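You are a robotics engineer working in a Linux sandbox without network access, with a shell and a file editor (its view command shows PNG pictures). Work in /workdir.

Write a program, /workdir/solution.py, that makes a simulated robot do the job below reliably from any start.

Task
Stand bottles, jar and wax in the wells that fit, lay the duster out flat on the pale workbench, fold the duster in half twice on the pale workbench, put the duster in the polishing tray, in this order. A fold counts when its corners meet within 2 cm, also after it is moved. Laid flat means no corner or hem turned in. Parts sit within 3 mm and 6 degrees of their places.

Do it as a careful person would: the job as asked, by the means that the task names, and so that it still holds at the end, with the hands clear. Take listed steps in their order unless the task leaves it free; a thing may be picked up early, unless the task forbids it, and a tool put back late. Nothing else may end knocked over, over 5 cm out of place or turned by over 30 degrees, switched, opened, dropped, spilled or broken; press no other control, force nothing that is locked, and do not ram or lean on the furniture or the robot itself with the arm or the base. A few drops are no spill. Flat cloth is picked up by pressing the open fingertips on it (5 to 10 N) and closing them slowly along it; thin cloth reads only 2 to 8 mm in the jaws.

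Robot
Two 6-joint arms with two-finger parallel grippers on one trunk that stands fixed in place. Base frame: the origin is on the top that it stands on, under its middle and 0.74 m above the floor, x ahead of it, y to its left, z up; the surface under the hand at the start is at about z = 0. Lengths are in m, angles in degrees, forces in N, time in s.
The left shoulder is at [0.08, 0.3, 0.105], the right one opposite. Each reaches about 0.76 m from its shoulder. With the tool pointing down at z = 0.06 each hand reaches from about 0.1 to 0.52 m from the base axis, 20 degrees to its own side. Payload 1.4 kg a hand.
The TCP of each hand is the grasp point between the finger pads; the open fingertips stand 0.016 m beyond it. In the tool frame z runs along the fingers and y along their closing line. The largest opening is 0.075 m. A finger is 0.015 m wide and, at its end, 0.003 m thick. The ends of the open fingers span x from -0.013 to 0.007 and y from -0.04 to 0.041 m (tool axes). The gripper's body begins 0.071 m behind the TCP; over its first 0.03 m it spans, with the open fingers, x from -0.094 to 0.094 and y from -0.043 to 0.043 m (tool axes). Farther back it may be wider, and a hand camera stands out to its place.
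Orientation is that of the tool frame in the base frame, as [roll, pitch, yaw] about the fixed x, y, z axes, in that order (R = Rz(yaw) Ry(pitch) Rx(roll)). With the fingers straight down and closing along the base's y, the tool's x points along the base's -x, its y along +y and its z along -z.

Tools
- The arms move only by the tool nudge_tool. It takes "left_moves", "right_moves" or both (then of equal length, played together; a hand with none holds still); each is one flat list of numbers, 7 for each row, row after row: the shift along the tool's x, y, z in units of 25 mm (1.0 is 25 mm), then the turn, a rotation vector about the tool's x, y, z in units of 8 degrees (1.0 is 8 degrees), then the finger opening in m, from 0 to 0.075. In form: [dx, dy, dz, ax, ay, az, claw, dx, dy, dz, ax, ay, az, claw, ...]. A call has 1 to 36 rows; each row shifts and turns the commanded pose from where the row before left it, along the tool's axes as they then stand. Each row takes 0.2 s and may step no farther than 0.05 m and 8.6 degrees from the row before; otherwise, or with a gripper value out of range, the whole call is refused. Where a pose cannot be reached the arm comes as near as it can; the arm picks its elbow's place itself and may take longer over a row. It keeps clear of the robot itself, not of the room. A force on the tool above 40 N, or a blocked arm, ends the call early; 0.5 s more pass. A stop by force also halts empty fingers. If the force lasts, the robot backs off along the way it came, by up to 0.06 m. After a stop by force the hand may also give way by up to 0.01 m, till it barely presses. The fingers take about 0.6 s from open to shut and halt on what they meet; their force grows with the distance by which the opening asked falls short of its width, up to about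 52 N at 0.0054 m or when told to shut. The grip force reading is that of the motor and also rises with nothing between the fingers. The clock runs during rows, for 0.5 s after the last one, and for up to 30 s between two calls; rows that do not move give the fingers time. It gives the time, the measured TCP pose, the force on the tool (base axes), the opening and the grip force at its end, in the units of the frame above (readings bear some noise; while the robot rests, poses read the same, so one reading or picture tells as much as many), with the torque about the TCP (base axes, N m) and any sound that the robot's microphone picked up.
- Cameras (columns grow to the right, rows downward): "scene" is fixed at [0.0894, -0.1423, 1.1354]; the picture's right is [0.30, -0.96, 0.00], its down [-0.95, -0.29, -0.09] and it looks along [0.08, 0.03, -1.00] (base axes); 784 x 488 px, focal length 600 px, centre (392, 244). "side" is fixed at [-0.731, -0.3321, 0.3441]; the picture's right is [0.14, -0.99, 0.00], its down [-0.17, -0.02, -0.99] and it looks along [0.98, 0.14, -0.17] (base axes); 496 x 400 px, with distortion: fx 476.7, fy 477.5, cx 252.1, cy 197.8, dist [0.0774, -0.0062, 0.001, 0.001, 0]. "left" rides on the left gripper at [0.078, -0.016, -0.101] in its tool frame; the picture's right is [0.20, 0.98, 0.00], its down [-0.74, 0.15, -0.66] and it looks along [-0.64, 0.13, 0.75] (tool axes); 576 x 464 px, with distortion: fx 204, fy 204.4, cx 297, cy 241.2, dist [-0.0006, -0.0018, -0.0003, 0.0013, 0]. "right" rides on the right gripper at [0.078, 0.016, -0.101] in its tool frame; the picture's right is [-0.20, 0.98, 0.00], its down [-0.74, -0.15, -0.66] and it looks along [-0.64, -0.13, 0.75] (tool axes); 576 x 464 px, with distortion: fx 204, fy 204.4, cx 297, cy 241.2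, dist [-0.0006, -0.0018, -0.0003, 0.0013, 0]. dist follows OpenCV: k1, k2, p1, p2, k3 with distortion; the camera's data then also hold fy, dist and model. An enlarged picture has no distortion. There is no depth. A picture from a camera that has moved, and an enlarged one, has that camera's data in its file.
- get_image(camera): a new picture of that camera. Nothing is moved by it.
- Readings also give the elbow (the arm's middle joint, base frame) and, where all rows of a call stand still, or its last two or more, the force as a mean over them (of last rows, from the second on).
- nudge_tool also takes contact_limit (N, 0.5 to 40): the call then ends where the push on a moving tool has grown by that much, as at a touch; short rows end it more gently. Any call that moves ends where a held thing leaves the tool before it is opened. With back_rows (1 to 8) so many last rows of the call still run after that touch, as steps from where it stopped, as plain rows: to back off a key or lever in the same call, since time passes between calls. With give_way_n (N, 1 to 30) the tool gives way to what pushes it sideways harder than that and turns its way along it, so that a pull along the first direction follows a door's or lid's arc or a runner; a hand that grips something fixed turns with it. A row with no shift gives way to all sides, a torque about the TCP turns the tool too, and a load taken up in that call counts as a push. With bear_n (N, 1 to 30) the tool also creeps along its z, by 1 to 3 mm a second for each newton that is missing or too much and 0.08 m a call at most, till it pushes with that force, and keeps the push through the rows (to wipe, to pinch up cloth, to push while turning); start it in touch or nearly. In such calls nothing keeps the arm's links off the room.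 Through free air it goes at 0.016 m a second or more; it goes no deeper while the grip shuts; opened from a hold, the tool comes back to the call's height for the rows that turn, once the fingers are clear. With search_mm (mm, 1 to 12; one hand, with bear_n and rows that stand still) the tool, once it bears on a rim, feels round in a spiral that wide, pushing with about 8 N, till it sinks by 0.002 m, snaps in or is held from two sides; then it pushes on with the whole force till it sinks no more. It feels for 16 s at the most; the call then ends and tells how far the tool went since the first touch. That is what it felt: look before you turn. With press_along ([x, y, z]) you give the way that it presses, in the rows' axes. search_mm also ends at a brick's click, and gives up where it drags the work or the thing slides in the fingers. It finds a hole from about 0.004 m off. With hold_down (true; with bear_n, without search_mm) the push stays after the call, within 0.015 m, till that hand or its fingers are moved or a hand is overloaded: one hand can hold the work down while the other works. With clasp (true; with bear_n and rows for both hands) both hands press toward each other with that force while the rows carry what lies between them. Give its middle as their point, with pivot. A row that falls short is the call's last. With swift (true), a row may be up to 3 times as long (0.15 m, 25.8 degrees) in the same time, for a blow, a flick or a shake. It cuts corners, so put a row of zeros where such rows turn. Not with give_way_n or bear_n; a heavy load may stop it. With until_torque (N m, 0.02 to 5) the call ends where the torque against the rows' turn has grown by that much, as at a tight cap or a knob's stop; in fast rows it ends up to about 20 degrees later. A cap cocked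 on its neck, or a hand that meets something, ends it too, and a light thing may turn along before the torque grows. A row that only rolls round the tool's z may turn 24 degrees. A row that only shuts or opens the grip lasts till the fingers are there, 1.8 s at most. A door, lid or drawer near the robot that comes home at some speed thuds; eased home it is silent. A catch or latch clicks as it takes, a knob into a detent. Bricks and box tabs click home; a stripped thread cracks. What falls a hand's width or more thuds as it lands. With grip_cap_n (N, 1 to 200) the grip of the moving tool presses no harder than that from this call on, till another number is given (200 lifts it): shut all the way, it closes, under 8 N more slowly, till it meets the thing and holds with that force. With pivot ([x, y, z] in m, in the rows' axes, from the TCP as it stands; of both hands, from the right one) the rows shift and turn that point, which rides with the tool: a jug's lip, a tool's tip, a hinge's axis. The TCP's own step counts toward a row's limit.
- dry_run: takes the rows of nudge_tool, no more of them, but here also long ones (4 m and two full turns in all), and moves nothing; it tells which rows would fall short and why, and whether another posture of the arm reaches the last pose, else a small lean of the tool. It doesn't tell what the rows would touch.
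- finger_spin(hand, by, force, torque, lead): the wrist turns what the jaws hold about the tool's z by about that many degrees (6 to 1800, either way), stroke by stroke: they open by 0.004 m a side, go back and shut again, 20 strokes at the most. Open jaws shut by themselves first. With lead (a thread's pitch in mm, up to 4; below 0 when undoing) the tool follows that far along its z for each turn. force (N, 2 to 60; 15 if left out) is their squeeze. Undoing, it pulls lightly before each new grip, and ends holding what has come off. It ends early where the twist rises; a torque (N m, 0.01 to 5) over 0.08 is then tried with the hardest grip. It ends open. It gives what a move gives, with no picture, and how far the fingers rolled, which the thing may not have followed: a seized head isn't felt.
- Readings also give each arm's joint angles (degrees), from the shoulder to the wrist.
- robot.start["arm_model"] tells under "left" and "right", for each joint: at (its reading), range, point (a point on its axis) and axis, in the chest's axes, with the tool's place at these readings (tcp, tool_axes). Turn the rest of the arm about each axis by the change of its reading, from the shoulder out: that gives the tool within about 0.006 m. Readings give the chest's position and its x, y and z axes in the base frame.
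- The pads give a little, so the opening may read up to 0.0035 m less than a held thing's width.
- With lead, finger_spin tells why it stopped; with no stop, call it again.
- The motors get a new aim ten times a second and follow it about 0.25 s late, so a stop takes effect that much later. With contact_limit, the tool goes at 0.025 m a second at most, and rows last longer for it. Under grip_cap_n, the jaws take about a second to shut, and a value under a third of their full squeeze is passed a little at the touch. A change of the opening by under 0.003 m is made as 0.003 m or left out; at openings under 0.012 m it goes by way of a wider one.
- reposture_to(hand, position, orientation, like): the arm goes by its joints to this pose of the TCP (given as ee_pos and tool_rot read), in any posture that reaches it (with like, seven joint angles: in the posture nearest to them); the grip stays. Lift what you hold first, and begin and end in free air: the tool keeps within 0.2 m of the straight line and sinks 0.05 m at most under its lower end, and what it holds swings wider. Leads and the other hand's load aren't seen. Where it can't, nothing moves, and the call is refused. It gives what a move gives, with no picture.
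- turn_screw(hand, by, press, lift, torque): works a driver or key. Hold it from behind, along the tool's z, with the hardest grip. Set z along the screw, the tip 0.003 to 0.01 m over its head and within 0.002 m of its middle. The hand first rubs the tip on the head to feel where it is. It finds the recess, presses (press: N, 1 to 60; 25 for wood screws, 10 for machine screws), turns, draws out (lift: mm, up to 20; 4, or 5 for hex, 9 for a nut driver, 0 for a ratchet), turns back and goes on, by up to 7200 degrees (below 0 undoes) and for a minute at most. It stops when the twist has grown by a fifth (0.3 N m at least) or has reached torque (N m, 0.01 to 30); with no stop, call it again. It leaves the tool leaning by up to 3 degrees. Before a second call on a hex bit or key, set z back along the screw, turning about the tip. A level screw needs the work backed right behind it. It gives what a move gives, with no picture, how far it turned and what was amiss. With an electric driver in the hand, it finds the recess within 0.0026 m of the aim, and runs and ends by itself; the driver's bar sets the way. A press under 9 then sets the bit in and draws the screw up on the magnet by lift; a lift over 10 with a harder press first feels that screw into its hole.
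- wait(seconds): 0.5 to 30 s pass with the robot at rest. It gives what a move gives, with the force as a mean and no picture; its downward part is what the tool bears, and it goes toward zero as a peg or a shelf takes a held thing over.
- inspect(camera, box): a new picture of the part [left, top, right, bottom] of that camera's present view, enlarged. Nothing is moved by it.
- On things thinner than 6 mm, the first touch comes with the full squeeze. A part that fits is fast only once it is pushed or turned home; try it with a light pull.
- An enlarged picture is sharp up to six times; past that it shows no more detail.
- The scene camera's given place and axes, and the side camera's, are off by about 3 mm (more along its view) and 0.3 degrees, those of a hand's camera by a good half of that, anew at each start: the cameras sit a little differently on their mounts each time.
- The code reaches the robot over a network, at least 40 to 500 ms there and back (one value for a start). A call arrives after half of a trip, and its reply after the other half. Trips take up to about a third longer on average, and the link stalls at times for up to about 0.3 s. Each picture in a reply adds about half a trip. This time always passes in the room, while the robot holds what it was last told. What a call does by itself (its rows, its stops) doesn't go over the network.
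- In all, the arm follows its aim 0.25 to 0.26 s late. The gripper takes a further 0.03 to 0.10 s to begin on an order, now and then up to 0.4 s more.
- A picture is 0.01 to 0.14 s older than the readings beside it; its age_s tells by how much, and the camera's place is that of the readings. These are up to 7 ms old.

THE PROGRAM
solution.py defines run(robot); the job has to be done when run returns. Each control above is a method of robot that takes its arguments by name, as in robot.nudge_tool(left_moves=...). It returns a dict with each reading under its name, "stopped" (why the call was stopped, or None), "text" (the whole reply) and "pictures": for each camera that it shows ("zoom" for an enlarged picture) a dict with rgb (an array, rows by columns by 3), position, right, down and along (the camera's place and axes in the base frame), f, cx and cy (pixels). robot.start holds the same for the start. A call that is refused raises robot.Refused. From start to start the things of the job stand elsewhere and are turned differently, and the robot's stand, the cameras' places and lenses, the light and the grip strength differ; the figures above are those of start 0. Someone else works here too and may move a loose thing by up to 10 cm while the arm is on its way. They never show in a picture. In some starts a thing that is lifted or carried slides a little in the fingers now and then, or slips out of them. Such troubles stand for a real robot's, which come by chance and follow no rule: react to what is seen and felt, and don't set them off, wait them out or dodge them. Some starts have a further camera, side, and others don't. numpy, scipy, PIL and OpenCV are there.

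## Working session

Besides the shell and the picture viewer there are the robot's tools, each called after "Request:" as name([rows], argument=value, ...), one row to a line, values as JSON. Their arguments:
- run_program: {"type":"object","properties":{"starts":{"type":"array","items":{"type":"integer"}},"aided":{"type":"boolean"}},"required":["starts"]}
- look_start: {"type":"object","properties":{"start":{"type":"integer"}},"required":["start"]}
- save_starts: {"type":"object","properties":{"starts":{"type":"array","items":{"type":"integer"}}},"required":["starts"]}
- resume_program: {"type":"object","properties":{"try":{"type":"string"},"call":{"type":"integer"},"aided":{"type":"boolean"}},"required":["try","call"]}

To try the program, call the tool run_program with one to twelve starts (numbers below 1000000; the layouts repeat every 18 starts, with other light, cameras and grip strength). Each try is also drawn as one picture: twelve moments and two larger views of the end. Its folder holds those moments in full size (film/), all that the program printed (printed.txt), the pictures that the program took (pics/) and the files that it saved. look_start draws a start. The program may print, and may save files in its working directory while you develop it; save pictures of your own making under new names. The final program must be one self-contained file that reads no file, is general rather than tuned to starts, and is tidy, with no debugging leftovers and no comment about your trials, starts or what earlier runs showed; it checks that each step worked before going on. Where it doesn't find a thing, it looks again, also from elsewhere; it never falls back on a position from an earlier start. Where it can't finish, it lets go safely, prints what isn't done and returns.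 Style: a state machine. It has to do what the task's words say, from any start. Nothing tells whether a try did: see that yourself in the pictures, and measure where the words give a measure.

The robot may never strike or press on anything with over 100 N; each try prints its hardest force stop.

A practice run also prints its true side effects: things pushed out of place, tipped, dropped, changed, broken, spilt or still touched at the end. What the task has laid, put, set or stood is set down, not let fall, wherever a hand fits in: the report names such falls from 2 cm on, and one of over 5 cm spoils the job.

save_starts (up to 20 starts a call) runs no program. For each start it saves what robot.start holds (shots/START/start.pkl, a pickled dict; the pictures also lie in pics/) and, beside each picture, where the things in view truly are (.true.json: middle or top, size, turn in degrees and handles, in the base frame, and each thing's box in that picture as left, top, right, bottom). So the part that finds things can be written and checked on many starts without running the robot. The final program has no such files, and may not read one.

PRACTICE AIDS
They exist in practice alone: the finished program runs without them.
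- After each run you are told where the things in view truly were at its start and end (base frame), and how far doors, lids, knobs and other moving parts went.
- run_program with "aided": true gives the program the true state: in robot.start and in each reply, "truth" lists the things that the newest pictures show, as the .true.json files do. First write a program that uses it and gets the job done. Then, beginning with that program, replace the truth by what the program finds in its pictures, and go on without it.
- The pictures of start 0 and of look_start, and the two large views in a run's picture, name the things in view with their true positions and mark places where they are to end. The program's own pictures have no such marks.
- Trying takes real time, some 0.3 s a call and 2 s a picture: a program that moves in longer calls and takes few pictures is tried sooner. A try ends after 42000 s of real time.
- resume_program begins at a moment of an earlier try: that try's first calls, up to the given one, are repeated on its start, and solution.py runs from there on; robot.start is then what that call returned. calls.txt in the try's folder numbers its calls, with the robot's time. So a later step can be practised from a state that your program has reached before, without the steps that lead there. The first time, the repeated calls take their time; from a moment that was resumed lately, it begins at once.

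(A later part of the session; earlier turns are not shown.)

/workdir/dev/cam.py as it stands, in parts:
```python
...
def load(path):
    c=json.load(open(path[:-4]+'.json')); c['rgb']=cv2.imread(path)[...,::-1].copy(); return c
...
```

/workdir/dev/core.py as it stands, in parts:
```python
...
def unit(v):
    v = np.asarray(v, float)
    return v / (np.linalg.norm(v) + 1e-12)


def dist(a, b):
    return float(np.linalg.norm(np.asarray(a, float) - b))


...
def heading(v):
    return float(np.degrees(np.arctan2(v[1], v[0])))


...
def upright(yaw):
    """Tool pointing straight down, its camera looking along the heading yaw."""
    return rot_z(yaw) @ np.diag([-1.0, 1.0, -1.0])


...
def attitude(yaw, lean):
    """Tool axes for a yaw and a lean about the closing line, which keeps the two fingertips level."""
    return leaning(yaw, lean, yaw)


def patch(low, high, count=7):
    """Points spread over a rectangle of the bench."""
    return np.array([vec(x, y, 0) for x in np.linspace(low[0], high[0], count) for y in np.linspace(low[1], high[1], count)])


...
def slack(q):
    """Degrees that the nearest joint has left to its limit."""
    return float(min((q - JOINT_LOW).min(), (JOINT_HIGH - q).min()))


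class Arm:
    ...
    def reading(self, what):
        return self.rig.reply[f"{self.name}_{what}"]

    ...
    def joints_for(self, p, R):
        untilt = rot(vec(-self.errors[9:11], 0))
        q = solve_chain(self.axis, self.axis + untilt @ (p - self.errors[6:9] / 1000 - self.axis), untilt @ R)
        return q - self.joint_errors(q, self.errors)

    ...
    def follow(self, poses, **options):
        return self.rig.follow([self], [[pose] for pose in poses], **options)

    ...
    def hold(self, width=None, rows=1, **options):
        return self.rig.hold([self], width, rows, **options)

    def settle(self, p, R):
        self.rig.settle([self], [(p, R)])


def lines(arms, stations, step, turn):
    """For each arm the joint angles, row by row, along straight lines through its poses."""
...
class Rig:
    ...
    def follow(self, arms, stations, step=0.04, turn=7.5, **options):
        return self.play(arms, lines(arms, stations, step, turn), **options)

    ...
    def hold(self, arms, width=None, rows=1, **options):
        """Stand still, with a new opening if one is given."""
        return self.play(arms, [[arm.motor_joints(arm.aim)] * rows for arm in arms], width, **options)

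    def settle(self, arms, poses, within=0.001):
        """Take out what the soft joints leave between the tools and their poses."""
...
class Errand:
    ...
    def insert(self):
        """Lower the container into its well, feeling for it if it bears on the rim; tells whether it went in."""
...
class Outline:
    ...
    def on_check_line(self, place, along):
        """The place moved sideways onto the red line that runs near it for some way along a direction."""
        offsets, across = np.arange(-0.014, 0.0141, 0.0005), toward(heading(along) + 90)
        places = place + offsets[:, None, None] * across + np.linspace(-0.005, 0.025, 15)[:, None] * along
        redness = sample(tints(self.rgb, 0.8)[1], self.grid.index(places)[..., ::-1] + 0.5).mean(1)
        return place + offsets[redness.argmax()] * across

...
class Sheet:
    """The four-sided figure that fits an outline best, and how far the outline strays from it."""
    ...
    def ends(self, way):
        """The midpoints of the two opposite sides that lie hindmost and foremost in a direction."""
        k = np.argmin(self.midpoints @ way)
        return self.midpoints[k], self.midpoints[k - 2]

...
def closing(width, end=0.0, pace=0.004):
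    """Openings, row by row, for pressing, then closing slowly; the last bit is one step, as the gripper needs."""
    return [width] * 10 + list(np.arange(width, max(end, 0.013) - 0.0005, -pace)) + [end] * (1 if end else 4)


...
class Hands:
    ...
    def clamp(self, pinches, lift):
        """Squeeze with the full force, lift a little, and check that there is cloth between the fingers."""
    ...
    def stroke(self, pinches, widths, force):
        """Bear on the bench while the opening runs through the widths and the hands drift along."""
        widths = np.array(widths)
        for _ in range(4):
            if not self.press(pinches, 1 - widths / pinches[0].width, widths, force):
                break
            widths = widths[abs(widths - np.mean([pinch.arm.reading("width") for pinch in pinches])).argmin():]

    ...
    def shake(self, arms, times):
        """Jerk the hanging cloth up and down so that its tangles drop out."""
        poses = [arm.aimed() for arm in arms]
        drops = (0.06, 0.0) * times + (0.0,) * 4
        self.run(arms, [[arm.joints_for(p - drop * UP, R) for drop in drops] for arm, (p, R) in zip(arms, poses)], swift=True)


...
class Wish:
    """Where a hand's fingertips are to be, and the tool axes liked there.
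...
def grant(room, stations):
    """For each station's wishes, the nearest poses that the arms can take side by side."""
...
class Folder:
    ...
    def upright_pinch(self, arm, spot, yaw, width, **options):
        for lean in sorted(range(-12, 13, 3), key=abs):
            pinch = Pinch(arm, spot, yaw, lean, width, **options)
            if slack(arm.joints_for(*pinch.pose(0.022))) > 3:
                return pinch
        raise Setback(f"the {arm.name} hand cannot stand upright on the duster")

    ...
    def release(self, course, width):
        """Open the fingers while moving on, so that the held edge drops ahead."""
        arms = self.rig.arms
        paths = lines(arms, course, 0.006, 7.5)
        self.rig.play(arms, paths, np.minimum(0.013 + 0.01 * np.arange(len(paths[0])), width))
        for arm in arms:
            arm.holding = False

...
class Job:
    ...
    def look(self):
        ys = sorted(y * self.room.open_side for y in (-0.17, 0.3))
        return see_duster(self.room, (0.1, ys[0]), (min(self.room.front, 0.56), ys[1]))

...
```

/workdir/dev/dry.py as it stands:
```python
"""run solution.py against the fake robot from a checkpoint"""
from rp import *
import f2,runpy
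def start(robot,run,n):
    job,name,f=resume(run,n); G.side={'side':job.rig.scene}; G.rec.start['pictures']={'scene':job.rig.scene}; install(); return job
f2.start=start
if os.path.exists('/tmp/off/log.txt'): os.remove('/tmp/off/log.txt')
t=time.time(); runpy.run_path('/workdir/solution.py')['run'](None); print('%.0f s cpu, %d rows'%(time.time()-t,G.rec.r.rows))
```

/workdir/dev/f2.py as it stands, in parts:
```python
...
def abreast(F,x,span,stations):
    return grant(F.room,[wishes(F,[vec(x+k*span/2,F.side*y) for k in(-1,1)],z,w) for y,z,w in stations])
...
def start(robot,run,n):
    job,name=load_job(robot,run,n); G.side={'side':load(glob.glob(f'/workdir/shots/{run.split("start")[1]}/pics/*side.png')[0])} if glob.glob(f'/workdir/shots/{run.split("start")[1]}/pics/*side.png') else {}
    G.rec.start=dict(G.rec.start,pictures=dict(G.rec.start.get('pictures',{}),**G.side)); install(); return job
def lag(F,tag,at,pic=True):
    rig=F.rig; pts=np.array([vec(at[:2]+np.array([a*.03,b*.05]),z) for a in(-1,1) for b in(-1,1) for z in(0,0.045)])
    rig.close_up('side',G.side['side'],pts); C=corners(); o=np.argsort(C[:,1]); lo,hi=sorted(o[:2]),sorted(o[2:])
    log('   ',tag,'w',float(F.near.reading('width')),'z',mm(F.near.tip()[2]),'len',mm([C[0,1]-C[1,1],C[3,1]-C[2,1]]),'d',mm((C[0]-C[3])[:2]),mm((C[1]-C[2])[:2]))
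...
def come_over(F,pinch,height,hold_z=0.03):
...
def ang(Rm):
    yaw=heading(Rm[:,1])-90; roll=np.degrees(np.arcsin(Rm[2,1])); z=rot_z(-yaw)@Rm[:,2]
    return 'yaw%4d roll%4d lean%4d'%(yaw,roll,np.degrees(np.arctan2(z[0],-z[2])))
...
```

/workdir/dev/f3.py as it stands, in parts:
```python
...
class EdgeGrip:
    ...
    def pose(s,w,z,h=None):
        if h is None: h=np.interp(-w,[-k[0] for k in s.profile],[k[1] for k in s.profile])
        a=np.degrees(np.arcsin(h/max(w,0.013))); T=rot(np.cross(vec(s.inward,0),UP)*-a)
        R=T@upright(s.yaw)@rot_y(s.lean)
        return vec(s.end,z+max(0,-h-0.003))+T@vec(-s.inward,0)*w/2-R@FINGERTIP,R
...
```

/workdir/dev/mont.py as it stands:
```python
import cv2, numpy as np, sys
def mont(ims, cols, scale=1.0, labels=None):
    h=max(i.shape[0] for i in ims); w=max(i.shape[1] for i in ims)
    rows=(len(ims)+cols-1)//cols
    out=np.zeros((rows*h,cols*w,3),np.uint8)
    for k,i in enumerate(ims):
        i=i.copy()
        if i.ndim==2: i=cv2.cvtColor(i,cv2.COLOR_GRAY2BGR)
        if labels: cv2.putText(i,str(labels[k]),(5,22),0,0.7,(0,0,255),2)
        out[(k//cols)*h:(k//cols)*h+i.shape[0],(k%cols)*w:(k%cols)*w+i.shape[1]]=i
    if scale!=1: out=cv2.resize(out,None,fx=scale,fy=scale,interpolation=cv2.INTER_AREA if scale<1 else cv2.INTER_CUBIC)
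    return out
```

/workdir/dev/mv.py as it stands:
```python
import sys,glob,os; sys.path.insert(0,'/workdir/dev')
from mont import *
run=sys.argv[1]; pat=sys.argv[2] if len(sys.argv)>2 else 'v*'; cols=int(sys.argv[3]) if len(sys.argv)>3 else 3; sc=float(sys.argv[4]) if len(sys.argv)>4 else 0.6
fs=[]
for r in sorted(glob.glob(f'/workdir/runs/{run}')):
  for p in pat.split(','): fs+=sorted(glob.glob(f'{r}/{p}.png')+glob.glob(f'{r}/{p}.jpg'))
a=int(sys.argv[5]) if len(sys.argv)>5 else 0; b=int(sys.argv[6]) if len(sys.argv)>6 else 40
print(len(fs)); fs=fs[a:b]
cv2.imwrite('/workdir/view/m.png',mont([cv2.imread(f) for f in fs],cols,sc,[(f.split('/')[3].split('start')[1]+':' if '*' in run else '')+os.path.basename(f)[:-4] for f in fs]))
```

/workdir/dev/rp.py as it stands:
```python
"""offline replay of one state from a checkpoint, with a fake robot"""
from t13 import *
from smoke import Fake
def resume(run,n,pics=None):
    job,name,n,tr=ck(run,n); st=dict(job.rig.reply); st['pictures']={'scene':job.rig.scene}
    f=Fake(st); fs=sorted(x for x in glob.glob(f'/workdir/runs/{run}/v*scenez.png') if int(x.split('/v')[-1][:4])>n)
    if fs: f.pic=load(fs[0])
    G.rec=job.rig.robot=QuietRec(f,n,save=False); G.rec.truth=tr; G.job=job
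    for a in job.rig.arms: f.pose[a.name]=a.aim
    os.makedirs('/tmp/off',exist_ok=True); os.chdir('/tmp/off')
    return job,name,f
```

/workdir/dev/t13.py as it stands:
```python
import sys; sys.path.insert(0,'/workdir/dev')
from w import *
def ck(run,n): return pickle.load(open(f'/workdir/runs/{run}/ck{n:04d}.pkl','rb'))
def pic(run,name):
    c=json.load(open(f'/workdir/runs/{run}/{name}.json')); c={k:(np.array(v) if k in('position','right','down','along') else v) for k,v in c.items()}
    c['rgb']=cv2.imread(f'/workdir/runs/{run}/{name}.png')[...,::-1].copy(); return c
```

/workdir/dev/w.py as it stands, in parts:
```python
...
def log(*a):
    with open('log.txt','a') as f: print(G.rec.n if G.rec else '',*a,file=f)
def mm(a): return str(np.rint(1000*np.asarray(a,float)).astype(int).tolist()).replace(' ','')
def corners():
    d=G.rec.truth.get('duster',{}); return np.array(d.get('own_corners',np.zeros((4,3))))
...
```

```bash
cd /workdir; for f in runs/094_start*/log.txt runs/085_start*/log.txt; do grep -A8 '== fold_again' $f | grep 'see\|ruck\|laid' | cut -c1-150 | sed "s#^#${f:5:11} #"; done | grep -v '^$' | head -70
```

```text
094_start0/ 603 see [[377,154,1],[369,142,14],[376,-201,7],[375,-202,6]] 0.52 top 0.014 share 0.49 [354,177,354,173] stray 6 whole 1 [19, 355, 356, 343, 344, 1]
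094_start0/ 620   ruck [0.0025, 0.0199] ['[224,-25,17]', '[74,-743,286]'] [[339,139,1],[333,125,14],[331,-186,8],[330,-186,8]] [20, 325, 325, 311, 311, 1]
094_start0/ 637   ruck [0.0025, 0.0017] ['[224,-25,25]', '[361,-24,17]'] [[350,114,1],[343,95,16],[353,-164,6],[354,-165,6]] [25, 278, 279, 259, 260, 1]
094_start0/ 641   laid [0.0025, 0.0017] ['[225,-26,17]', '[361,-28,13]'] [[327,-196,1],[341,-134,1],[361,-165,7],[353,-171,10]] [63, 46, 37, 37, 39, 10]
094_start0/ 646 see [[327,-197,1],[341,-135,1],[361,-167,7],[353,-172,10]] 0.26 top 0.028 share 0.25 [181,202,177,165] stray 27 whole 1 [63, 45, 37, 38, 39, 9]
094_start14 418 see [[374,-163,3],[374,-159,8],[376,195,2],[375,191,1]] 0.5 top 0.012 share 0.50 [177,352,177,354] stray 5 whole 1 [6, 358, 354, 354, 350, 4]
094_start14 435   ruck [0.0198, 0.0026] ['[229,156,470]', '[222,28,17]'] [[338,-151,3],[339,-146,8],[341,181,2],[342,178,1]] [7, 332, 329, 327, 324, 3]
094_start14 452   ruck [0.0034, 0.0026] ['[359,24,16]', '[221,27,26]'] [[347,-124,2],[348,-118,7],[364,160,2],[364,158,1]] [7, 284, 282, 278, 276, 2]
094_start14 456   laid [0.0034, 0.0026] ['[359,28,13]', '[222,24,17]'] [[378,154,1],[380,141,1],[368,163,3],[364,162,2]] [13, 13, 16, 25, 26, 4]
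094_start14 461 see [[378,155,1],[380,142,1],[368,161,3],[364,163,2]] 0.26 top 0.019 share 0.25 [167,180,187,175] stray 10 whole 1 [13, 11, 16, 22, 26, 4]
094_start14 718 see [[370,199,1],[370,193,2],[379,-158,4],[377,-158,3]] 0.52 top 0.012 share 0.50 [353,178,351,175] stray 4 whole 1 [6, 357, 357, 351, 351, 2]
094_start14 734   ruck [0.0198, 0.0027] ['[230,157,472]', '[223,23,18]'] [[328,180,1],[329,174,2],[348,-143,3],[348,-144,2]] [6, 323, 324, 317, 318, 1]
094_start14 750   ruck [0.0029, 0.0026] ['[360,28,17]', '[223,24,27]'] [[355,161,1],[364,141,1],[367,-118,1],[356,-134,5]] [21, 279, 295, 259, 275, 19]
094_start14 754   laid [0.0029, 0.0026] ['[360,29,12]', '[224,24,17]'] [[368,155,3],[374,135,3],[393,158,1],[381,181,1]] [20, 25, 29, 29, 46, 25]
094_start14 759 see [[369,155,3],[374,136,3],[393,158,1],[381,181,1]] 0.29 top 0.019 share 0.28 [169,205,197,193] stray 20 whole 1 [19, 24, 28, 29, 45, 25]
094_start2/ 347 see [[373,-150,1],[367,-141,18],[371,206,2],[367,205,1]] 0.5 top 0.018 share 0.48 [175,351,169,351] stray 10 whole 1 [20, 356, 355, 347, 346, 4]
094_start2/ 348 see [[373,-150,1],[367,-141,18],[371,206,2],[367,205,1]] 0.5 top 0.018 share 0.48 [175,351,169,351] stray 10 whole 1 [20, 356, 355, 347, 346, 4]
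094_start2/ 370 see [[502,-148,1],[211,-141,18],[216,210,6],[501,207,4]] 0.92 top 0.018 share 0.90 [318,351,318,355] stray 3 whole 1 [291, 458, 355, 351, 453, 285
094_start2/ 481 see [[376,-151,1],[370,-152,1],[374,206,1],[373,204,6]] 0.51 top 0.015 share 0.49 [356,169,356,178] stray 5 whole 1 [6, 357, 355, 358, 356, 5]
094_start2/ 496   ruck [0.02, 0.0031] ['[246,444,202]', '[226,23,18]'] [[337,-128,1],[333,-130,1],[337,192,1],[336,191,6]] [4, 320, 319, 322, 321, 5]
094_start2/ 511   ruck [0.0031, 0.0031] ['[362,24,18]', '[226,23,27]'] [[343,-101,1],[337,-107,1],[360,169,1],[358,168,6]] [8, 270, 269, 276, 275, 5]
094_start2/ 515   laid [0.0031, 0.0031] ['[363,28,12]', '[226,26,17]'] [[369,148,1],[340,151,1],[384,172,1],[385,168,5]] [29, 28, 25, 48, 48, 5]
094_start2/ 520 see [[369,148,1],[340,151,1],[384,172,1],[384,169,5]] 0.27 top 0.028 share 0.25 [175,173,192,175] stray 18 whole 1 [29, 28, 26, 48, 47, 4]
094_start3/ 285 see [[377,205,1],[380,-150,1],[384,-155,1],[378,197,1]] 0.49 top 0.013 share 0.49 [354,175,354,170] stray 5 whole 1 [355, 360, 8, 6, 347, 352]
094_start3/ 302   ruck [0.02, 0.0026] ['[250,415,461]', '[229,27,18]'] [[341,195,1],[343,-138,1],[346,-143,1],[342,186,2]] [333, 338, 9, 5, 324, 329]
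094_start3/ 316   ruck [0.0023, 0.0026] ['[362,27,18]', '[229,27,26]'] [[359,180,1],[339,-113,1],[345,-116,1],[360,166,2]] [293, 296, 14, 6, 279, 282]
094_start3/ 320   laid [0.0026, 0.0026] ['[360,28,14]', '[226,25,17]'] [[359,187,1],[366,168,2],[375,165,1],[365,169,3]] [20, 27, 19, 9, 1, 10]
094_start3/ 325 see [[358,188,1],[366,168,2],[375,165,1],[364,170,3]] 0.26 top 0.02 share 0.25 [175,167,188,184] stray 14 whole 1 [21, 28, 19, 9, 3, 12]
094_start3/ 492 see [[381,203,1],[383,-154,1],[383,-153,2],[381,199,2]] 0.5 top 0.008 share 0.50 [175,354,175,354] stray 5 whole 1 [357, 356, 4, 1, 353, 352]
094_start3/ 507   ruck [0.0198, 0.0026] ['[246,414,464]', '[226,25,18]'] [[345,196,1],[346,-145,1],[345,-143,2],[345,191,2]] [341, 339, 5, 2, 336, 333]
094_start3/ 523   ruck [0.0023, 0.0026] ['[363,25,16]', '[226,26,26]'] [[363,183,1],[357,-119,1],[357,-117,2],[373,162,1]] [302, 300, 23, 2, 281, 279]
094_start3/ 527   laid [0.0023, 0.0026] ['[363,27,13]', '[225,27,17]'] [[359,202,1],[383,166,2],[385,159,1],[380,167,4]] [43, 50, 40, 7, 3, 9]
094_start3/ 532 see [[359,203,1],[384,167,2],[385,159,1],[380,167,4]] 0.28 top 0.022 share 0.26 [172,206,179,175] stray 27 whole 1 [43, 51, 41, 8, 4, 9]
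094_start3/ 756 see [[382,205,2],[382,-150,4],[384,-155,3],[382,200,1]] 0.51 top 0.008 share 0.50 [356,173,355,176] stray 3 whole 1 [355, 360, 5, 5, 350, 355]
094_start3/ 773   ruck [0.0198, 0.0026] ['[250,413,465]', '[225,25,18]'] [[344,191,1],[349,-139,5],[351,-145,4],[345,188,1]] [330, 336, 3, 6, 327, 333]
094_start3/ 787   ruck [0.0031, 0.0026] ['[361,25,17]', '[226,24,26]'] [[371,166,2],[355,-111,4],[357,-118,2],[370,164,1]] [277, 284, 2, 7, 275, 282]
094_start3/ 791   laid [0.0031, 0.0026] ['[362,27,14]', '[225,25,17]'] [[378,167,3],[390,144,1],[389,162,1],[375,168,2]] [26, 12, 3, 18, 28, 15]
094_start3/ 796 see [[378,166,3],[390,145,1],[389,163,1],[374,169,2]] 0.27 top 0.019 share 0.25 [167,178,189,174] stray 6 whole 1 [24, 11, 5, 18, 28, 16]
094_start5/ 499 see [[379,203,1],[378,-154,1],[379,-154,6],[378,201,2]] 0.51 top 0.008 share 0.50 [177,352,175,354] stray 4 whole 1 [357, 357, 2, 5, 355, 355]
094_start5/ 514   ruck [0.0198, 0.0027] ['[290,301,205]', '[225,25,19]'] [[337,189,1],[338,-144,1],[335,-137,12],[337,186,2]] [333, 326, 3, 13, 330, 323]
094_start5/ 529   ruck [0.0026, 0.0027] ['[359,25,17]', '[226,25,26]'] [[366,164,1],[327,-132,1],[333,-120,9],[371,145,1]] [298, 286, 19, 15, 280, 267]
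094_start5/ 533   laid [0.0026, 0.0027] ['[358,28,12]', '[221,25,19]'] [[372,164,1],[331,176,1],[366,166,1],[378,143,1]] [42, 6, 21, 36, 57, 25]
094_start5/ 538 see [[372,167,1],[331,177,1],[365,168,2],[378,146,1]] 0.28 top 0.03 share 0.26 [172,173,208,184] stray 30 whole 1 [42, 7, 21, 35, 56, 25]
085_start0/ 309 see [[373,147,1],[374,151,2],[377,-202,3],[358,-186,1]] 0.5 top 0.016 share 0.48 [173,349,170,352] stray 7 whole 1 [4, 349, 333, 353, 337, 24]
085_start0/ 323   ruck [0.0199, 0.0034] ['[276,226,203]', '[364,-30,6]'] [[391,117,1],[392,118,2],[410,-141,1],[385,-129,1]] [1, 258, 246, 259, 247, 27]
085_start0/ 339   ruck [0.009, 0.0031] ['[228,-34,6]', '[364,-30,26]'] [[359,122,1],[360,121,1],[396,-133,1],[374,-118,1]] [1, 257, 240, 256, 239, 26]
085_start0/ 342   laid [0.0092, 0.0031] ['[226,-27,8]', '[357,-25,19]'] [[380,-158,1],[380,-152,1],[381,-137,26],[376,-123,2]] [6, 32, 35, 29, 29, 28]
085_start0/ 347 see [[378,-161,1],[378,-155,1],[379,-140,25],[374,-126,2]] 0.27 top 0.025 share 0.25 [174,178,177,173] stray 7 whole 1 [6, 31, 35, 28, 29, 27]
085_start3/ 321 see [[385,-154,2],[384,-153,1],[377,204,1],[377,198,2]] 0.51 top 0.012 share 0.49 [355,174,353,174] stray 5 whole 1 [1, 358, 352, 357, 351, 6]
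085_start3/ 335   ruck [0.0047, 0.0198] ['[360,30,5]', '[271,-221,203]'] [[411,-103,1],[405,-114,1],[398,165,1],[404,141,2]] [12, 268, 244, 279, 255, 24]
085_start3/ 354   ruck [0.0031, 0.0026] ['[361,30,26]', '[225,27,7]'] [[390,-99,1],[370,-119,1],[381,157,1],[388,136,2]] [28, 256, 235, 276, 255, 22]
085_start3/ 357   laid [0.0031, 0.0026] ['[359,22,18]', '[224,31,12]'] [[401,126,2],[368,140,1],[389,150,1],[393,135,4]] [35, 26, 12, 23, 25, 15]
085_start3/ 362 see [[401,125,2],[368,140,1],[391,145,1],[395,131,5]] 0.27 top 0.033 share 0.25 [178,191,174,177] stray 19 whole 1 [36, 22, 9, 23, 28, 15]
085_start9/ 333 see [[374,205,1],[373,-152,1],[374,-155,4],[374,199,6]] 0.51 top 0.006 share 0.50 [353,176,356,176] stray 5 whole 1 [357, 360, 7, 4, 351, 354]
085_start9/ 347   ruck [0.0035, 0.0198] ['[362,26,8]', '[281,-219,202]'] [[395,159,1],[396,-106,1],[399,-109,4],[394,154,6]] [265, 268, 7, 5, 260, 263]
085_start9/ 366   ruck [0.0035, 0.0026] ['[362,26,28]', '[226,30,6]'] [[382,141,1],[369,-107,1],[370,-111,3],[380,137,5]] [248, 252, 5, 4, 244, 248]
085_start9/ 369   laid [0.0035, 0.0026] ['[361,23,19]', '[225,25,8]'] [[370,153,4],[379,141,5],[386,134,1],[369,152,6]] [15, 25, 2, 10, 14, 25]
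085_start9/ 374 see [[370,153,4],[379,141,4],[387,134,1],[370,152,7]] 0.26 top 0.019 share 0.25 [172,175,191,174] stray 16 whole 1 [15, 25, 3, 11, 14, 25]
085_start9/ 524 see [[370,-153,5],[371,-156,5],[374,201,1],[374,199,4]] 0.5 top 0.006 share 0.50 [174,354,174,354] stray 3 whole 1 [3, 354, 352, 357, 355, 3]
085_start9/ 538   ruck [0.0029, 0.0198] ['[359,27,7]', '[282,-219,203]'] [[399,-105,4],[393,-118,6],[398,158,1],[397,153,4]] [14, 263, 258, 276, 271, 5]
085_start9/ 555   ruck [0.0029, 0.0026] ['[359,27,27]', '[225,33,7]'] [[381,-107,3],[370,-120,5],[380,145,1],[380,143,3]] [17, 252, 250, 265, 263, 2]
085_start9/ 558   laid [0.0029, 0.0026] ['[357,24,17]', '[224,30,11]'] [[393,131,1],[347,156,1],[372,156,1],[369,159,3]] [52, 32, 36, 25, 22, 4]
085_start9/ 563 see [[393,131,1],[347,156,1],[372,156,1],[369,159,4]] 0.27 top 0.019 share 0.26 [173,185,196,170] stray 22 whole 1 [52, 32, 37, 25, 22, 5]
```

```bash
cd /workdir
cat > dev/f4.py <<'E'
from f2 import *
def tent(F,p,end,z,tag,force=8,pics=True,repress=0):
    H,arm=F.hands,p.arm; L=(lambda t:lag(F,tag+t,p.spot)) if pics else (lambda t:0)
    F.come_over(p,0.017); arm.follow([p.pose(0.0065)],step=0.008)
    H.stroke([p],closing(p.width,end,0.0045),force); L('stroke')
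    arm.follow([p.pose(z+0.008)]*2,step=0.008); arm.settle(*p.pose(z)); L('raised')
    ws=vec(np.arange(arm.width-0.005,0.0125,-0.005)); arm.hold(ws,len(ws)); L('13')
    arm.hold(0.0,3); H.clamp([p],0.0); L('shut'); log('     ',tag,[float(a.reading('width')) for a in F.rig.arms],mm(arm.tip()),mm(corners()))
def fold2(F,o,end_m=0.048,end_c=0.044,w_c=0.07,z=0.008,pk=peek,shake=0,pics=True):
    arms=F.rig.arms; closed,loose=Sheet(o).ends(vec(1,0)); v=unit(loose-closed)
    M=o.on_check_line(loose-0.018*v,-v); C=o.on_check_line(closed+0.022*v,v); log('M,C',mm(M),mm(C),'mid',mm(loose),mm(closed))
    outer,inner=F.upright_pinch(F.near,M,heading(v),OPEN),F.upright_pinch(F.far,C,heading(v),w_c)
    (x,y),span=(M+C)/2*[1,F.side],dist(M,C)+0.003
    lift=[(y,z,0) for z in(0.04,0.08,0.13,0.185)]
    out=[(0.1,0.185,0),(0.18,0.183,0),(0.265,0.18,0)]
    lay=[(0.26,0.165,0),(0.17,0.135,0),(0.11,0.09,0),(0.06,0.045,0),(0.025,0.015,0)]
    leave=[(0.01,0.018,0.03),(-0.01,0.02,0.03),(-0.03,0.028,0.03),(-0.035,0.07,0.03)]
    course=F.abreast(x,span,lift+out+lay+leave,STEADY)
    tent(F,outer,end_m,z,'M',pics=pics); tent(F,inner,end_c,z,'C',pics=pics)
    F.hands.run(arms,lines(arms,course[:4]+course[3:4]*3,0.02,7.5)); pk(F,'hang',vec(x,y*F.side),0.12,0.2)
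    if shake: F.hands.shake(arms,shake); pk(F,'shaken',vec(x,y*F.side),0.12,0.2)
    F.hands.run(arms,lines(arms,course[4:7]+course[6:7]*3,0.025,7.5)); pk(F,'out',vec(x,0.25*F.side),0.12,0.2)
    F.hands.run(arms,lines(arms,course[7:9],0.015,7.5)); pk(F,'touch',vec(x,0.2*F.side),0.12,0.16)
    F.hands.run(arms,lines(arms,course[9:-4],0.02,7.5))
    F.release(course[-4:],0.03)
E
cat > solution.py <<'E'
import sys; sys.path.insert(0,'/workdir/dev')
import f2
from f4 import *
def run(robot):
    job=f2.start(robot,'085_start9',330); F=job.folder
    fold2(F,job.look())
    job.look()
E
dev/py dev/dry.py; cat /tmp/off/log.txt | cut -c1-120 | tail -22
```

```text
4 s cpu, 316 rows
333 see [[374,205,1],[373,-152,1],[374,-155,4],[374,199,6]] 0.51 top 0.006 share 0.50 [353,176,356,176] stray 5 whole 1 
333 M,C [361,24] [225,25] mid [379,26] [204,25]
338     Mstroke w 0.048 z 6 len [357,354] d [0,6] [-1,3]
341     Mraised w 0.048 z 8 len [357,354] d [0,6] [-1,3]
343     M13 w 0.013000000000000018 z 8 len [357,354] d [0,6] [-1,3]
347     Mshut w 0.0019 z 8 len [357,354] d [0,6] [-1,3]
347       M [0.0019, 0.02] [361,24,8] [[374,205,1],[373,-152,1],[374,-155,4],[374,199,6]]
353     Cstroke w 0.0019 z 25 len [357,354] d [0,6] [-1,3]
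356     Craised w 0.0019 z 25 len [357,354] d [0,6] [-1,3]
358     C13 w 0.0019 z 25 len [357,354] d [0,6] [-1,3]
362     Cshut w 0.0019 z 25 len [357,354] d [0,6] [-1,3]
362       C [0.0019, 0.0019] [225,25,8] [[374,205,1],[373,-152,1],[374,-155,4],[374,199,6]]
364   hang [0.0019, 0.0019] ['[363,24,185]', '[224,24,185]'] [[374,205,1],[373,-152,1],[374,-155,4],[374,199,6]] [357, 3
366   out [0.0019, 0.0019] ['[363,265,180]', '[224,265,180]'] [[374,205,1],[373,-152,1],[374,-155,4],[374,199,6]] [357, 
368   touch [0.0019, 0.0019] ['[363,170,135]', '[224,170,135]'] [[374,205,1],[373,-152,1],[374,-155,4],[374,199,6]] [357
370   laid [0.0019, 0.0019] ['[363,25,15]', '[224,25,15]'] [[374,205,1],[373,-152,1],[374,-155,4],[374,199,6]] [357, 360
372   released [np.float64(0.03), np.float64(0.03)] ['[363,-35,70]', '[224,-35,70]'] [[374,205,1],[373,-152,1],[374,-155
375 see [[374,205,1],[373,-152,1],[374,-155,4],[374,199,6]] 0.51 top 0.006 share 0.50 [353,176,356,176] stray 5 whole 1 
```

Request:
resume_program(try="085_start9", call=330, aided=true)

```text
start 9: the program ran to its end; ended at 719 s after 53 calls; force stops 0; side effects: none; picture: runs/097_start9/film.png
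truly, at the start (base frame, m): polishing tray middle [0.243, -0.012, 0.014], turned 29.0 degrees; shellac bottle middle [0.284, 0.028, 0.054], turned 29.0 degrees; oil bottle middle [0.244, -0.119, 0.046], turned 29.0 degrees; pumice jar middle [0.323, -0.065, 0.034], turned 29.0 degrees; wax stick middle [0.201, -0.029, 0.044], turned 29.0 degrees; duster middle [0.294, 0.571, 0.017], its own corners [[0.241, 0.458, 0.001], [0.215, 0.587, 0.001], [0.411, 0.645, 0.001], [0.406, 0.59, 0.001]], 27% lying open; pale workbench top [0.16, 0.345, 0.0], turned -90.0 degrees; polishing tray top [0.26, -0.043, 0.006], turned 29.0 degrees
truly, at the end (base frame, m): polishing tray middle [0.279, -0.295, 0.014], turned 90.0 degrees; shellac bottle middle [0.162, -0.38, 0.054], turned 61.0 degrees; oil bottle middle [0.162, -0.325, 0.046], turned 78.0 degrees; pumice jar middle [0.162, -0.265, 0.034], turned 86.0 degrees; wax stick middle [0.162, -0.205, 0.044], turned 97.0 degrees; duster middle [0.291, 0.089, 0.003], its own corners [[0.37, 0.197, 0.001], [0.371, 0.159, 0.002], [0.38, 0.147, 0.001], [0.382, 0.18, 0.004]], 29% lying open; pale workbench top [0.16, 0.345, 0.0], turned -90.0 degrees; polishing tray top [0.315, -0.295, 0.006], turned 90.0 degrees; yellow lead middle [0.476, 0.78, 0.003]
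```

```bash
cd /workdir; cat runs/097_start9/log.txt | cut -c1-200; python3 dev/mv.py 097_start9 'v*side*,o*' 5 0.65
```

```text
333 see [[374,205,1],[373,-152,1],[374,-155,4],[374,199,6]] 0.51 top 0.006 share 0.50 [176,356,176,355] stray 4 whole 1 [357, 360, 7, 4, 351, 354]
333 M,C [361,23] [226,25] mid [379,26] [204,26]
341     Mstroke w 0.047 z 0 len [326,320] d [0,7] [-2,1]
345     Mraised w 0.0467 z 9 len [326,322] d [0,6] [-2,2]
347     M13 w 0.0131 z 9 len [308,302] d [-1,7] [-2,1]
351     Mshut w 0.0029 z 9 len [293,280] d [-3,14] [-3,1]
351       M [0.0029, 0.0198] [360,24,9] [[388,185,1],[398,-108,1],[401,-109,4],[391,171,4]]
359     Cstroke w 0.0026 z 25 len [281,266] d [-3,16] [-6,1]
363     Craised w 0.0026 z 25 len [281,265] d [-3,16] [-6,0]
365     C13 w 0.0026 z 25 len [282,266] d [-3,16] [-6,0]
369     Cshut w 0.0026 z 25 len [284,270] d [-3,16] [-5,2]
369       C [0.0026, 0.0026] [226,24,9] [[387,177,1],[377,-107,1],[382,-109,5],[390,161,4]]
371   hang [0.0026, 0.0026] ['[361,24,185]', '[226,23,183]'] [[360,28,4],[362,27,36],[373,14,41],[376,33,29]] [32, 41, 30, 17, 16, 22]
373   out [0.0026, 0.0026] ['[362,266,179]', '[222,263,178]'] [[357,264,1],[361,270,31],[371,253,35],[376,275,23]] [30, 38, 31, 20, 17, 25]
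375   touch [0.0026, 0.0026] ['[360,170,136]', '[224,169,132]'] [[365,251,1],[368,208,5],[376,186,1],[381,245,5]] [43, 65, 17, 23, 39, 59]
377   laid [0.0026, 0.0026] ['[360,26,20]', '[225,24,15]'] [[370,197,1],[371,159,1],[380,147,1],[382,179,3]] [38, 50, 21, 15, 22, 32]
379   released [0.0301, 0.0304] ['[362,-34,70]', '[225,-36,69]'] [[370,197,1],[371,159,2],[380,147,1],[382,180,4]] [38, 50, 21, 15, 23, 33]
383 see [[370,197,1],[371,159,2],[380,147,1],[382,180,4]] 0.29 top 0.018 share 0.27 [173,201,178,193] stray 14 whole 1 [38, 50, 21, 15, 23, 33]
15
```

View /workdir/view/m.png

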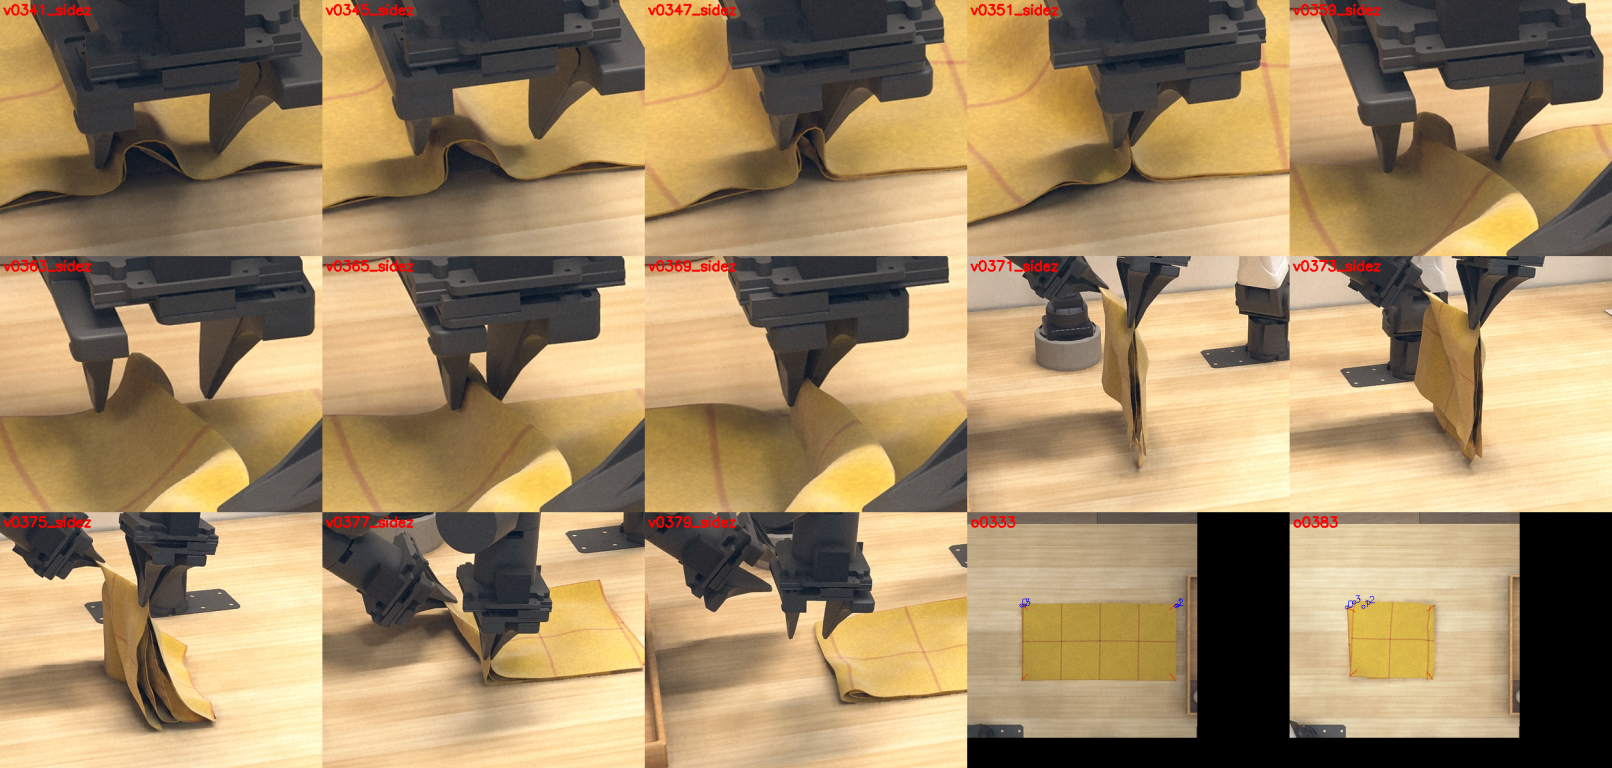

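```bash
cd /workdir; python3 - <<'E'
import cv2,numpy as np
ims=[cv2.imread(f'runs/097_start9/v{n:04d}_sidez.png') for n in(341,345,347,351)]
print(ims[0].shape)
ims=[cv2.resize(i[130:340,60:440],None,fx=2.2,fy=2.2,interpolation=cv2.INTER_CUBIC) for i in ims]
cv2.imwrite('view/m.png',np.vstack([np.hstack(ims[:2]),np.hstack(ims[2:])]))
import json
for n in(333,341,345,347,351):
    import glob; t=json.load(open(glob.glob(f'runs/097_start9/v{n:04d}*.json')[0]))['truth']; d=[x for x in t if x['name']=='duster'][0]; print(n,d['own_corners'],d['top_z'])
E
```

```text
(394, 496, 3)
333 [[0.374, 0.205, 0.001], [0.373, -0.152, 0.001], [0.374, -0.155, 0.004], [0.374, 0.199, 0.006]] 0.006
341 [[0.382, 0.191, 0.001], [0.383, -0.135, 0.001], [0.385, -0.136, 0.004], [0.382, 0.184, 0.005]] 0.019
345 [[0.382, 0.191, 0.001], [0.383, -0.135, 0.001], [0.385, -0.137, 0.004], [0.382, 0.185, 0.005]] 0.02
347 [[0.383, 0.19, 0.001], [0.394, -0.118, 0.001], [0.396, -0.119, 0.005], [0.384, 0.183, 0.005]] 0.025
351 [[0.388, 0.185, 0.001], [0.398, -0.108, 0.001], [0.401, -0.109, 0.004], [0.391, 0.171, 0.004]] 0.028
```

View /workdir/view/m.png

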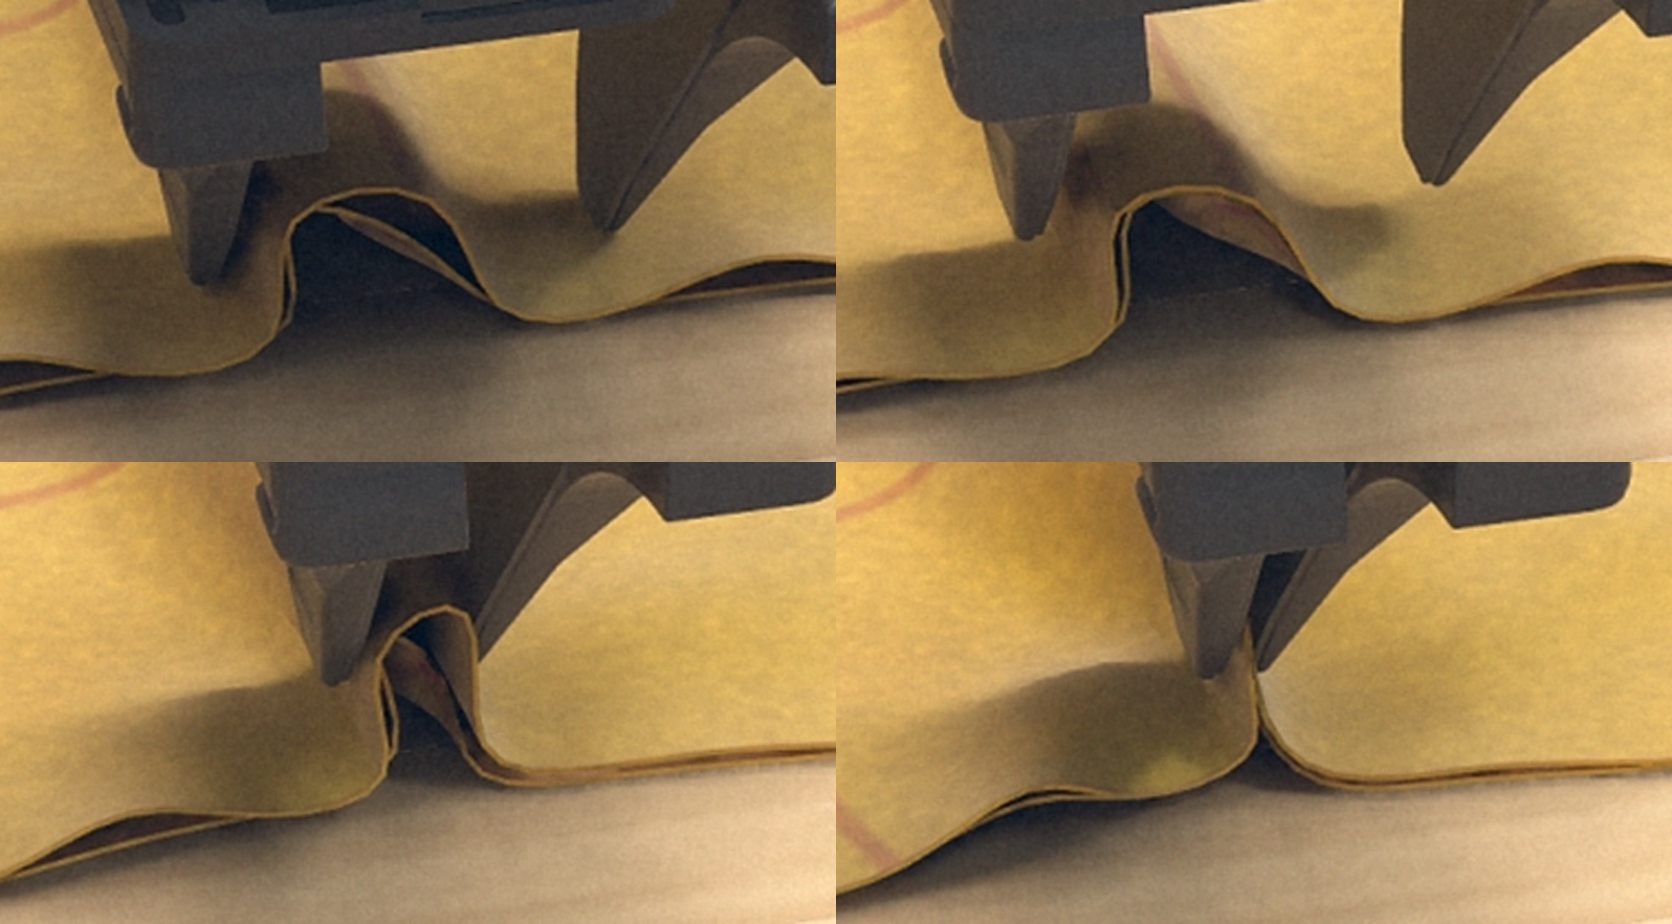

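```bash
cd /workdir
cat > dev/t31.py <<'E'
from rp import *
from f3 import *
job,name,f=resume('085_start9',330); F=job.folder
prof=[(0.04,-0.002),(0.026,-0.002),(0.013,0.001)]
for xm,y in((0.379,0.043),(0.35,0.043),(0.379,0.0)):
 for lean in(0,10,20):
  g=EdgeGrip(F.far,vec(xm-0.176,y),vec(1,0),0.03,prof,0); 
  for w in(0.04,0.013):
    p,R=g.pose(w,0.003); R=R@upright(90).T@attitude(90,lean); tip=p+g.pose(w,0.003)[1]@FINGERTIP
    for give in((3,10,10),(3,3,14)):
        try:
            c=grant(F.room,[[Wish(F.near,vec(xm-0.032,y,0.02),upright(-90),0,give),Wish(F.far,tip,R,w,FIXED)]])[0]
            r=ang(c[0][1])
        except Setback as e: r='no'
        print(xm,y,lean,w,give,r,'slack far %.0f'%slack(F.far.joints_for(tip-R@FINGERTIP,R)))
E
dev/py dev/t31.py
```

```text
0.379 0.043 0 0.04 (3, 10, 10) yaw -93 roll -12 lean  18 slack far 22
0.379 0.043 0 0.04 (3, 3, 14) yaw -94 roll -12 lean  18 slack far 22
0.379 0.043 0 0.013 (3, 10, 10) yaw-105 roll -19 lean  39 slack far 16
0.379 0.043 0 0.013 (3, 3, 14) yaw-100 roll -22 lean  38 slack far 16
0.379 0.043 10 0.04 (3, 10, 10) yaw -90 roll  -7 lean   7 slack far 35
0.379 0.043 10 0.04 (3, 3, 14) yaw -91 roll -10 lean   4 slack far 35
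0.379 0.043 10 0.013 (3, 10, 10) yaw -94 roll -12 lean  22 slack far 30
0.379 0.043 10 0.013 (3, 3, 14) yaw -88 roll -22 lean  15 slack far 30
0.379 0.043 20 0.04 (3, 10, 10) yaw -90 roll   0 lean   0 slack far 49
0.379 0.043 20 0.04 (3, 3, 14) yaw -90 roll   0 lean   0 slack far 49
0.379 0.043 20 0.013 (3, 10, 10) yaw -90 roll -10 lean   5 slack far 43
0.379 0.043 20 0.013 (3, 3, 14) yaw -89 roll -14 lean   3 slack far 43
0.35 0.043 0 0.04 (3, 10, 10) yaw -91 roll -10 lean  10 slack far 23
0.35 0.043 0 0.04 (3, 3, 14) yaw -89 roll -10 lean  10 slack far 23
0.35 0.043 0 0.013 (3, 10, 10) yaw-102 roll -21 lean  31 slack far 18
0.35 0.043 0 0.013 (3, 3, 14) yaw -90 roll -24 lean  26 slack far 18
0.35 0.043 10 0.04 (3, 10, 10) yaw -90 roll  -4 lean   4 slack far 36
0.35 0.043 10 0.04 (3, 3, 14) yaw -89 roll  -7 lean   0 slack far 36
0.35 0.043 10 0.013 (3, 10, 10) yaw -94 roll -12 lean  17 slack far 32
0.35 0.043 10 0.013 (3, 3, 14) yaw -89 roll -21 lean   9 slack far 32
0.35 0.043 20 0.04 (3, 10, 10) yaw -90 roll   0 lean   0 slack far 50
0.35 0.043 20 0.04 (3, 3, 14) yaw -90 roll   0 lean   0 slack far 50
0.35 0.043 20 0.013 (3, 10, 10) yaw -90 roll  -9 lean   3 slack far 45
0.35 0.043 20 0.013 (3, 3, 14) yaw -89 roll  -9 lean   1 slack far 45
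0.379 0.0 0 0.04 (3, 10, 10) yaw -93 roll -13 lean  15 slack far 27
0.379 0.0 0 0.04 (3, 3, 14) yaw -90 roll -13 lean  15 slack far 27
0.379 0.0 0 0.013 (3, 10, 10) yaw-104 roll -22 lean  35 slack far 21
0.379 0.0 0 0.013 (3, 3, 14) yaw -94 roll -26 lean  32 slack far 21
0.379 0.0 10 0.04 (3, 10, 10) yaw -90 roll  -4 lean   8 slack far 39
0.379 0.0 10 0.04 (3, 3, 14) yaw -91 roll  -8 lean   5 slack far 39
0.379 0.0 10 0.013 (3, 10, 10) yaw -94 roll -13 lean  19 slack far 33
0.379 0.0 10 0.013 (3, 3, 14) yaw -89 roll -21 lean  15 slack far 33
0.379 0.0 20 0.04 (3, 10, 10) yaw -90 roll   0 lean   0 slack far 48
0.379 0.0 20 0.04 (3, 3, 14) yaw -90 roll   0 lean   0 slack far 48
0.379 0.0 20 0.013 (3, 10, 10) yaw -91 roll -12 lean   8 slack far 45
0.379 0.0 20 0.013 (3, 3, 14) yaw -90 roll -12 lean   8 slack far 45
```

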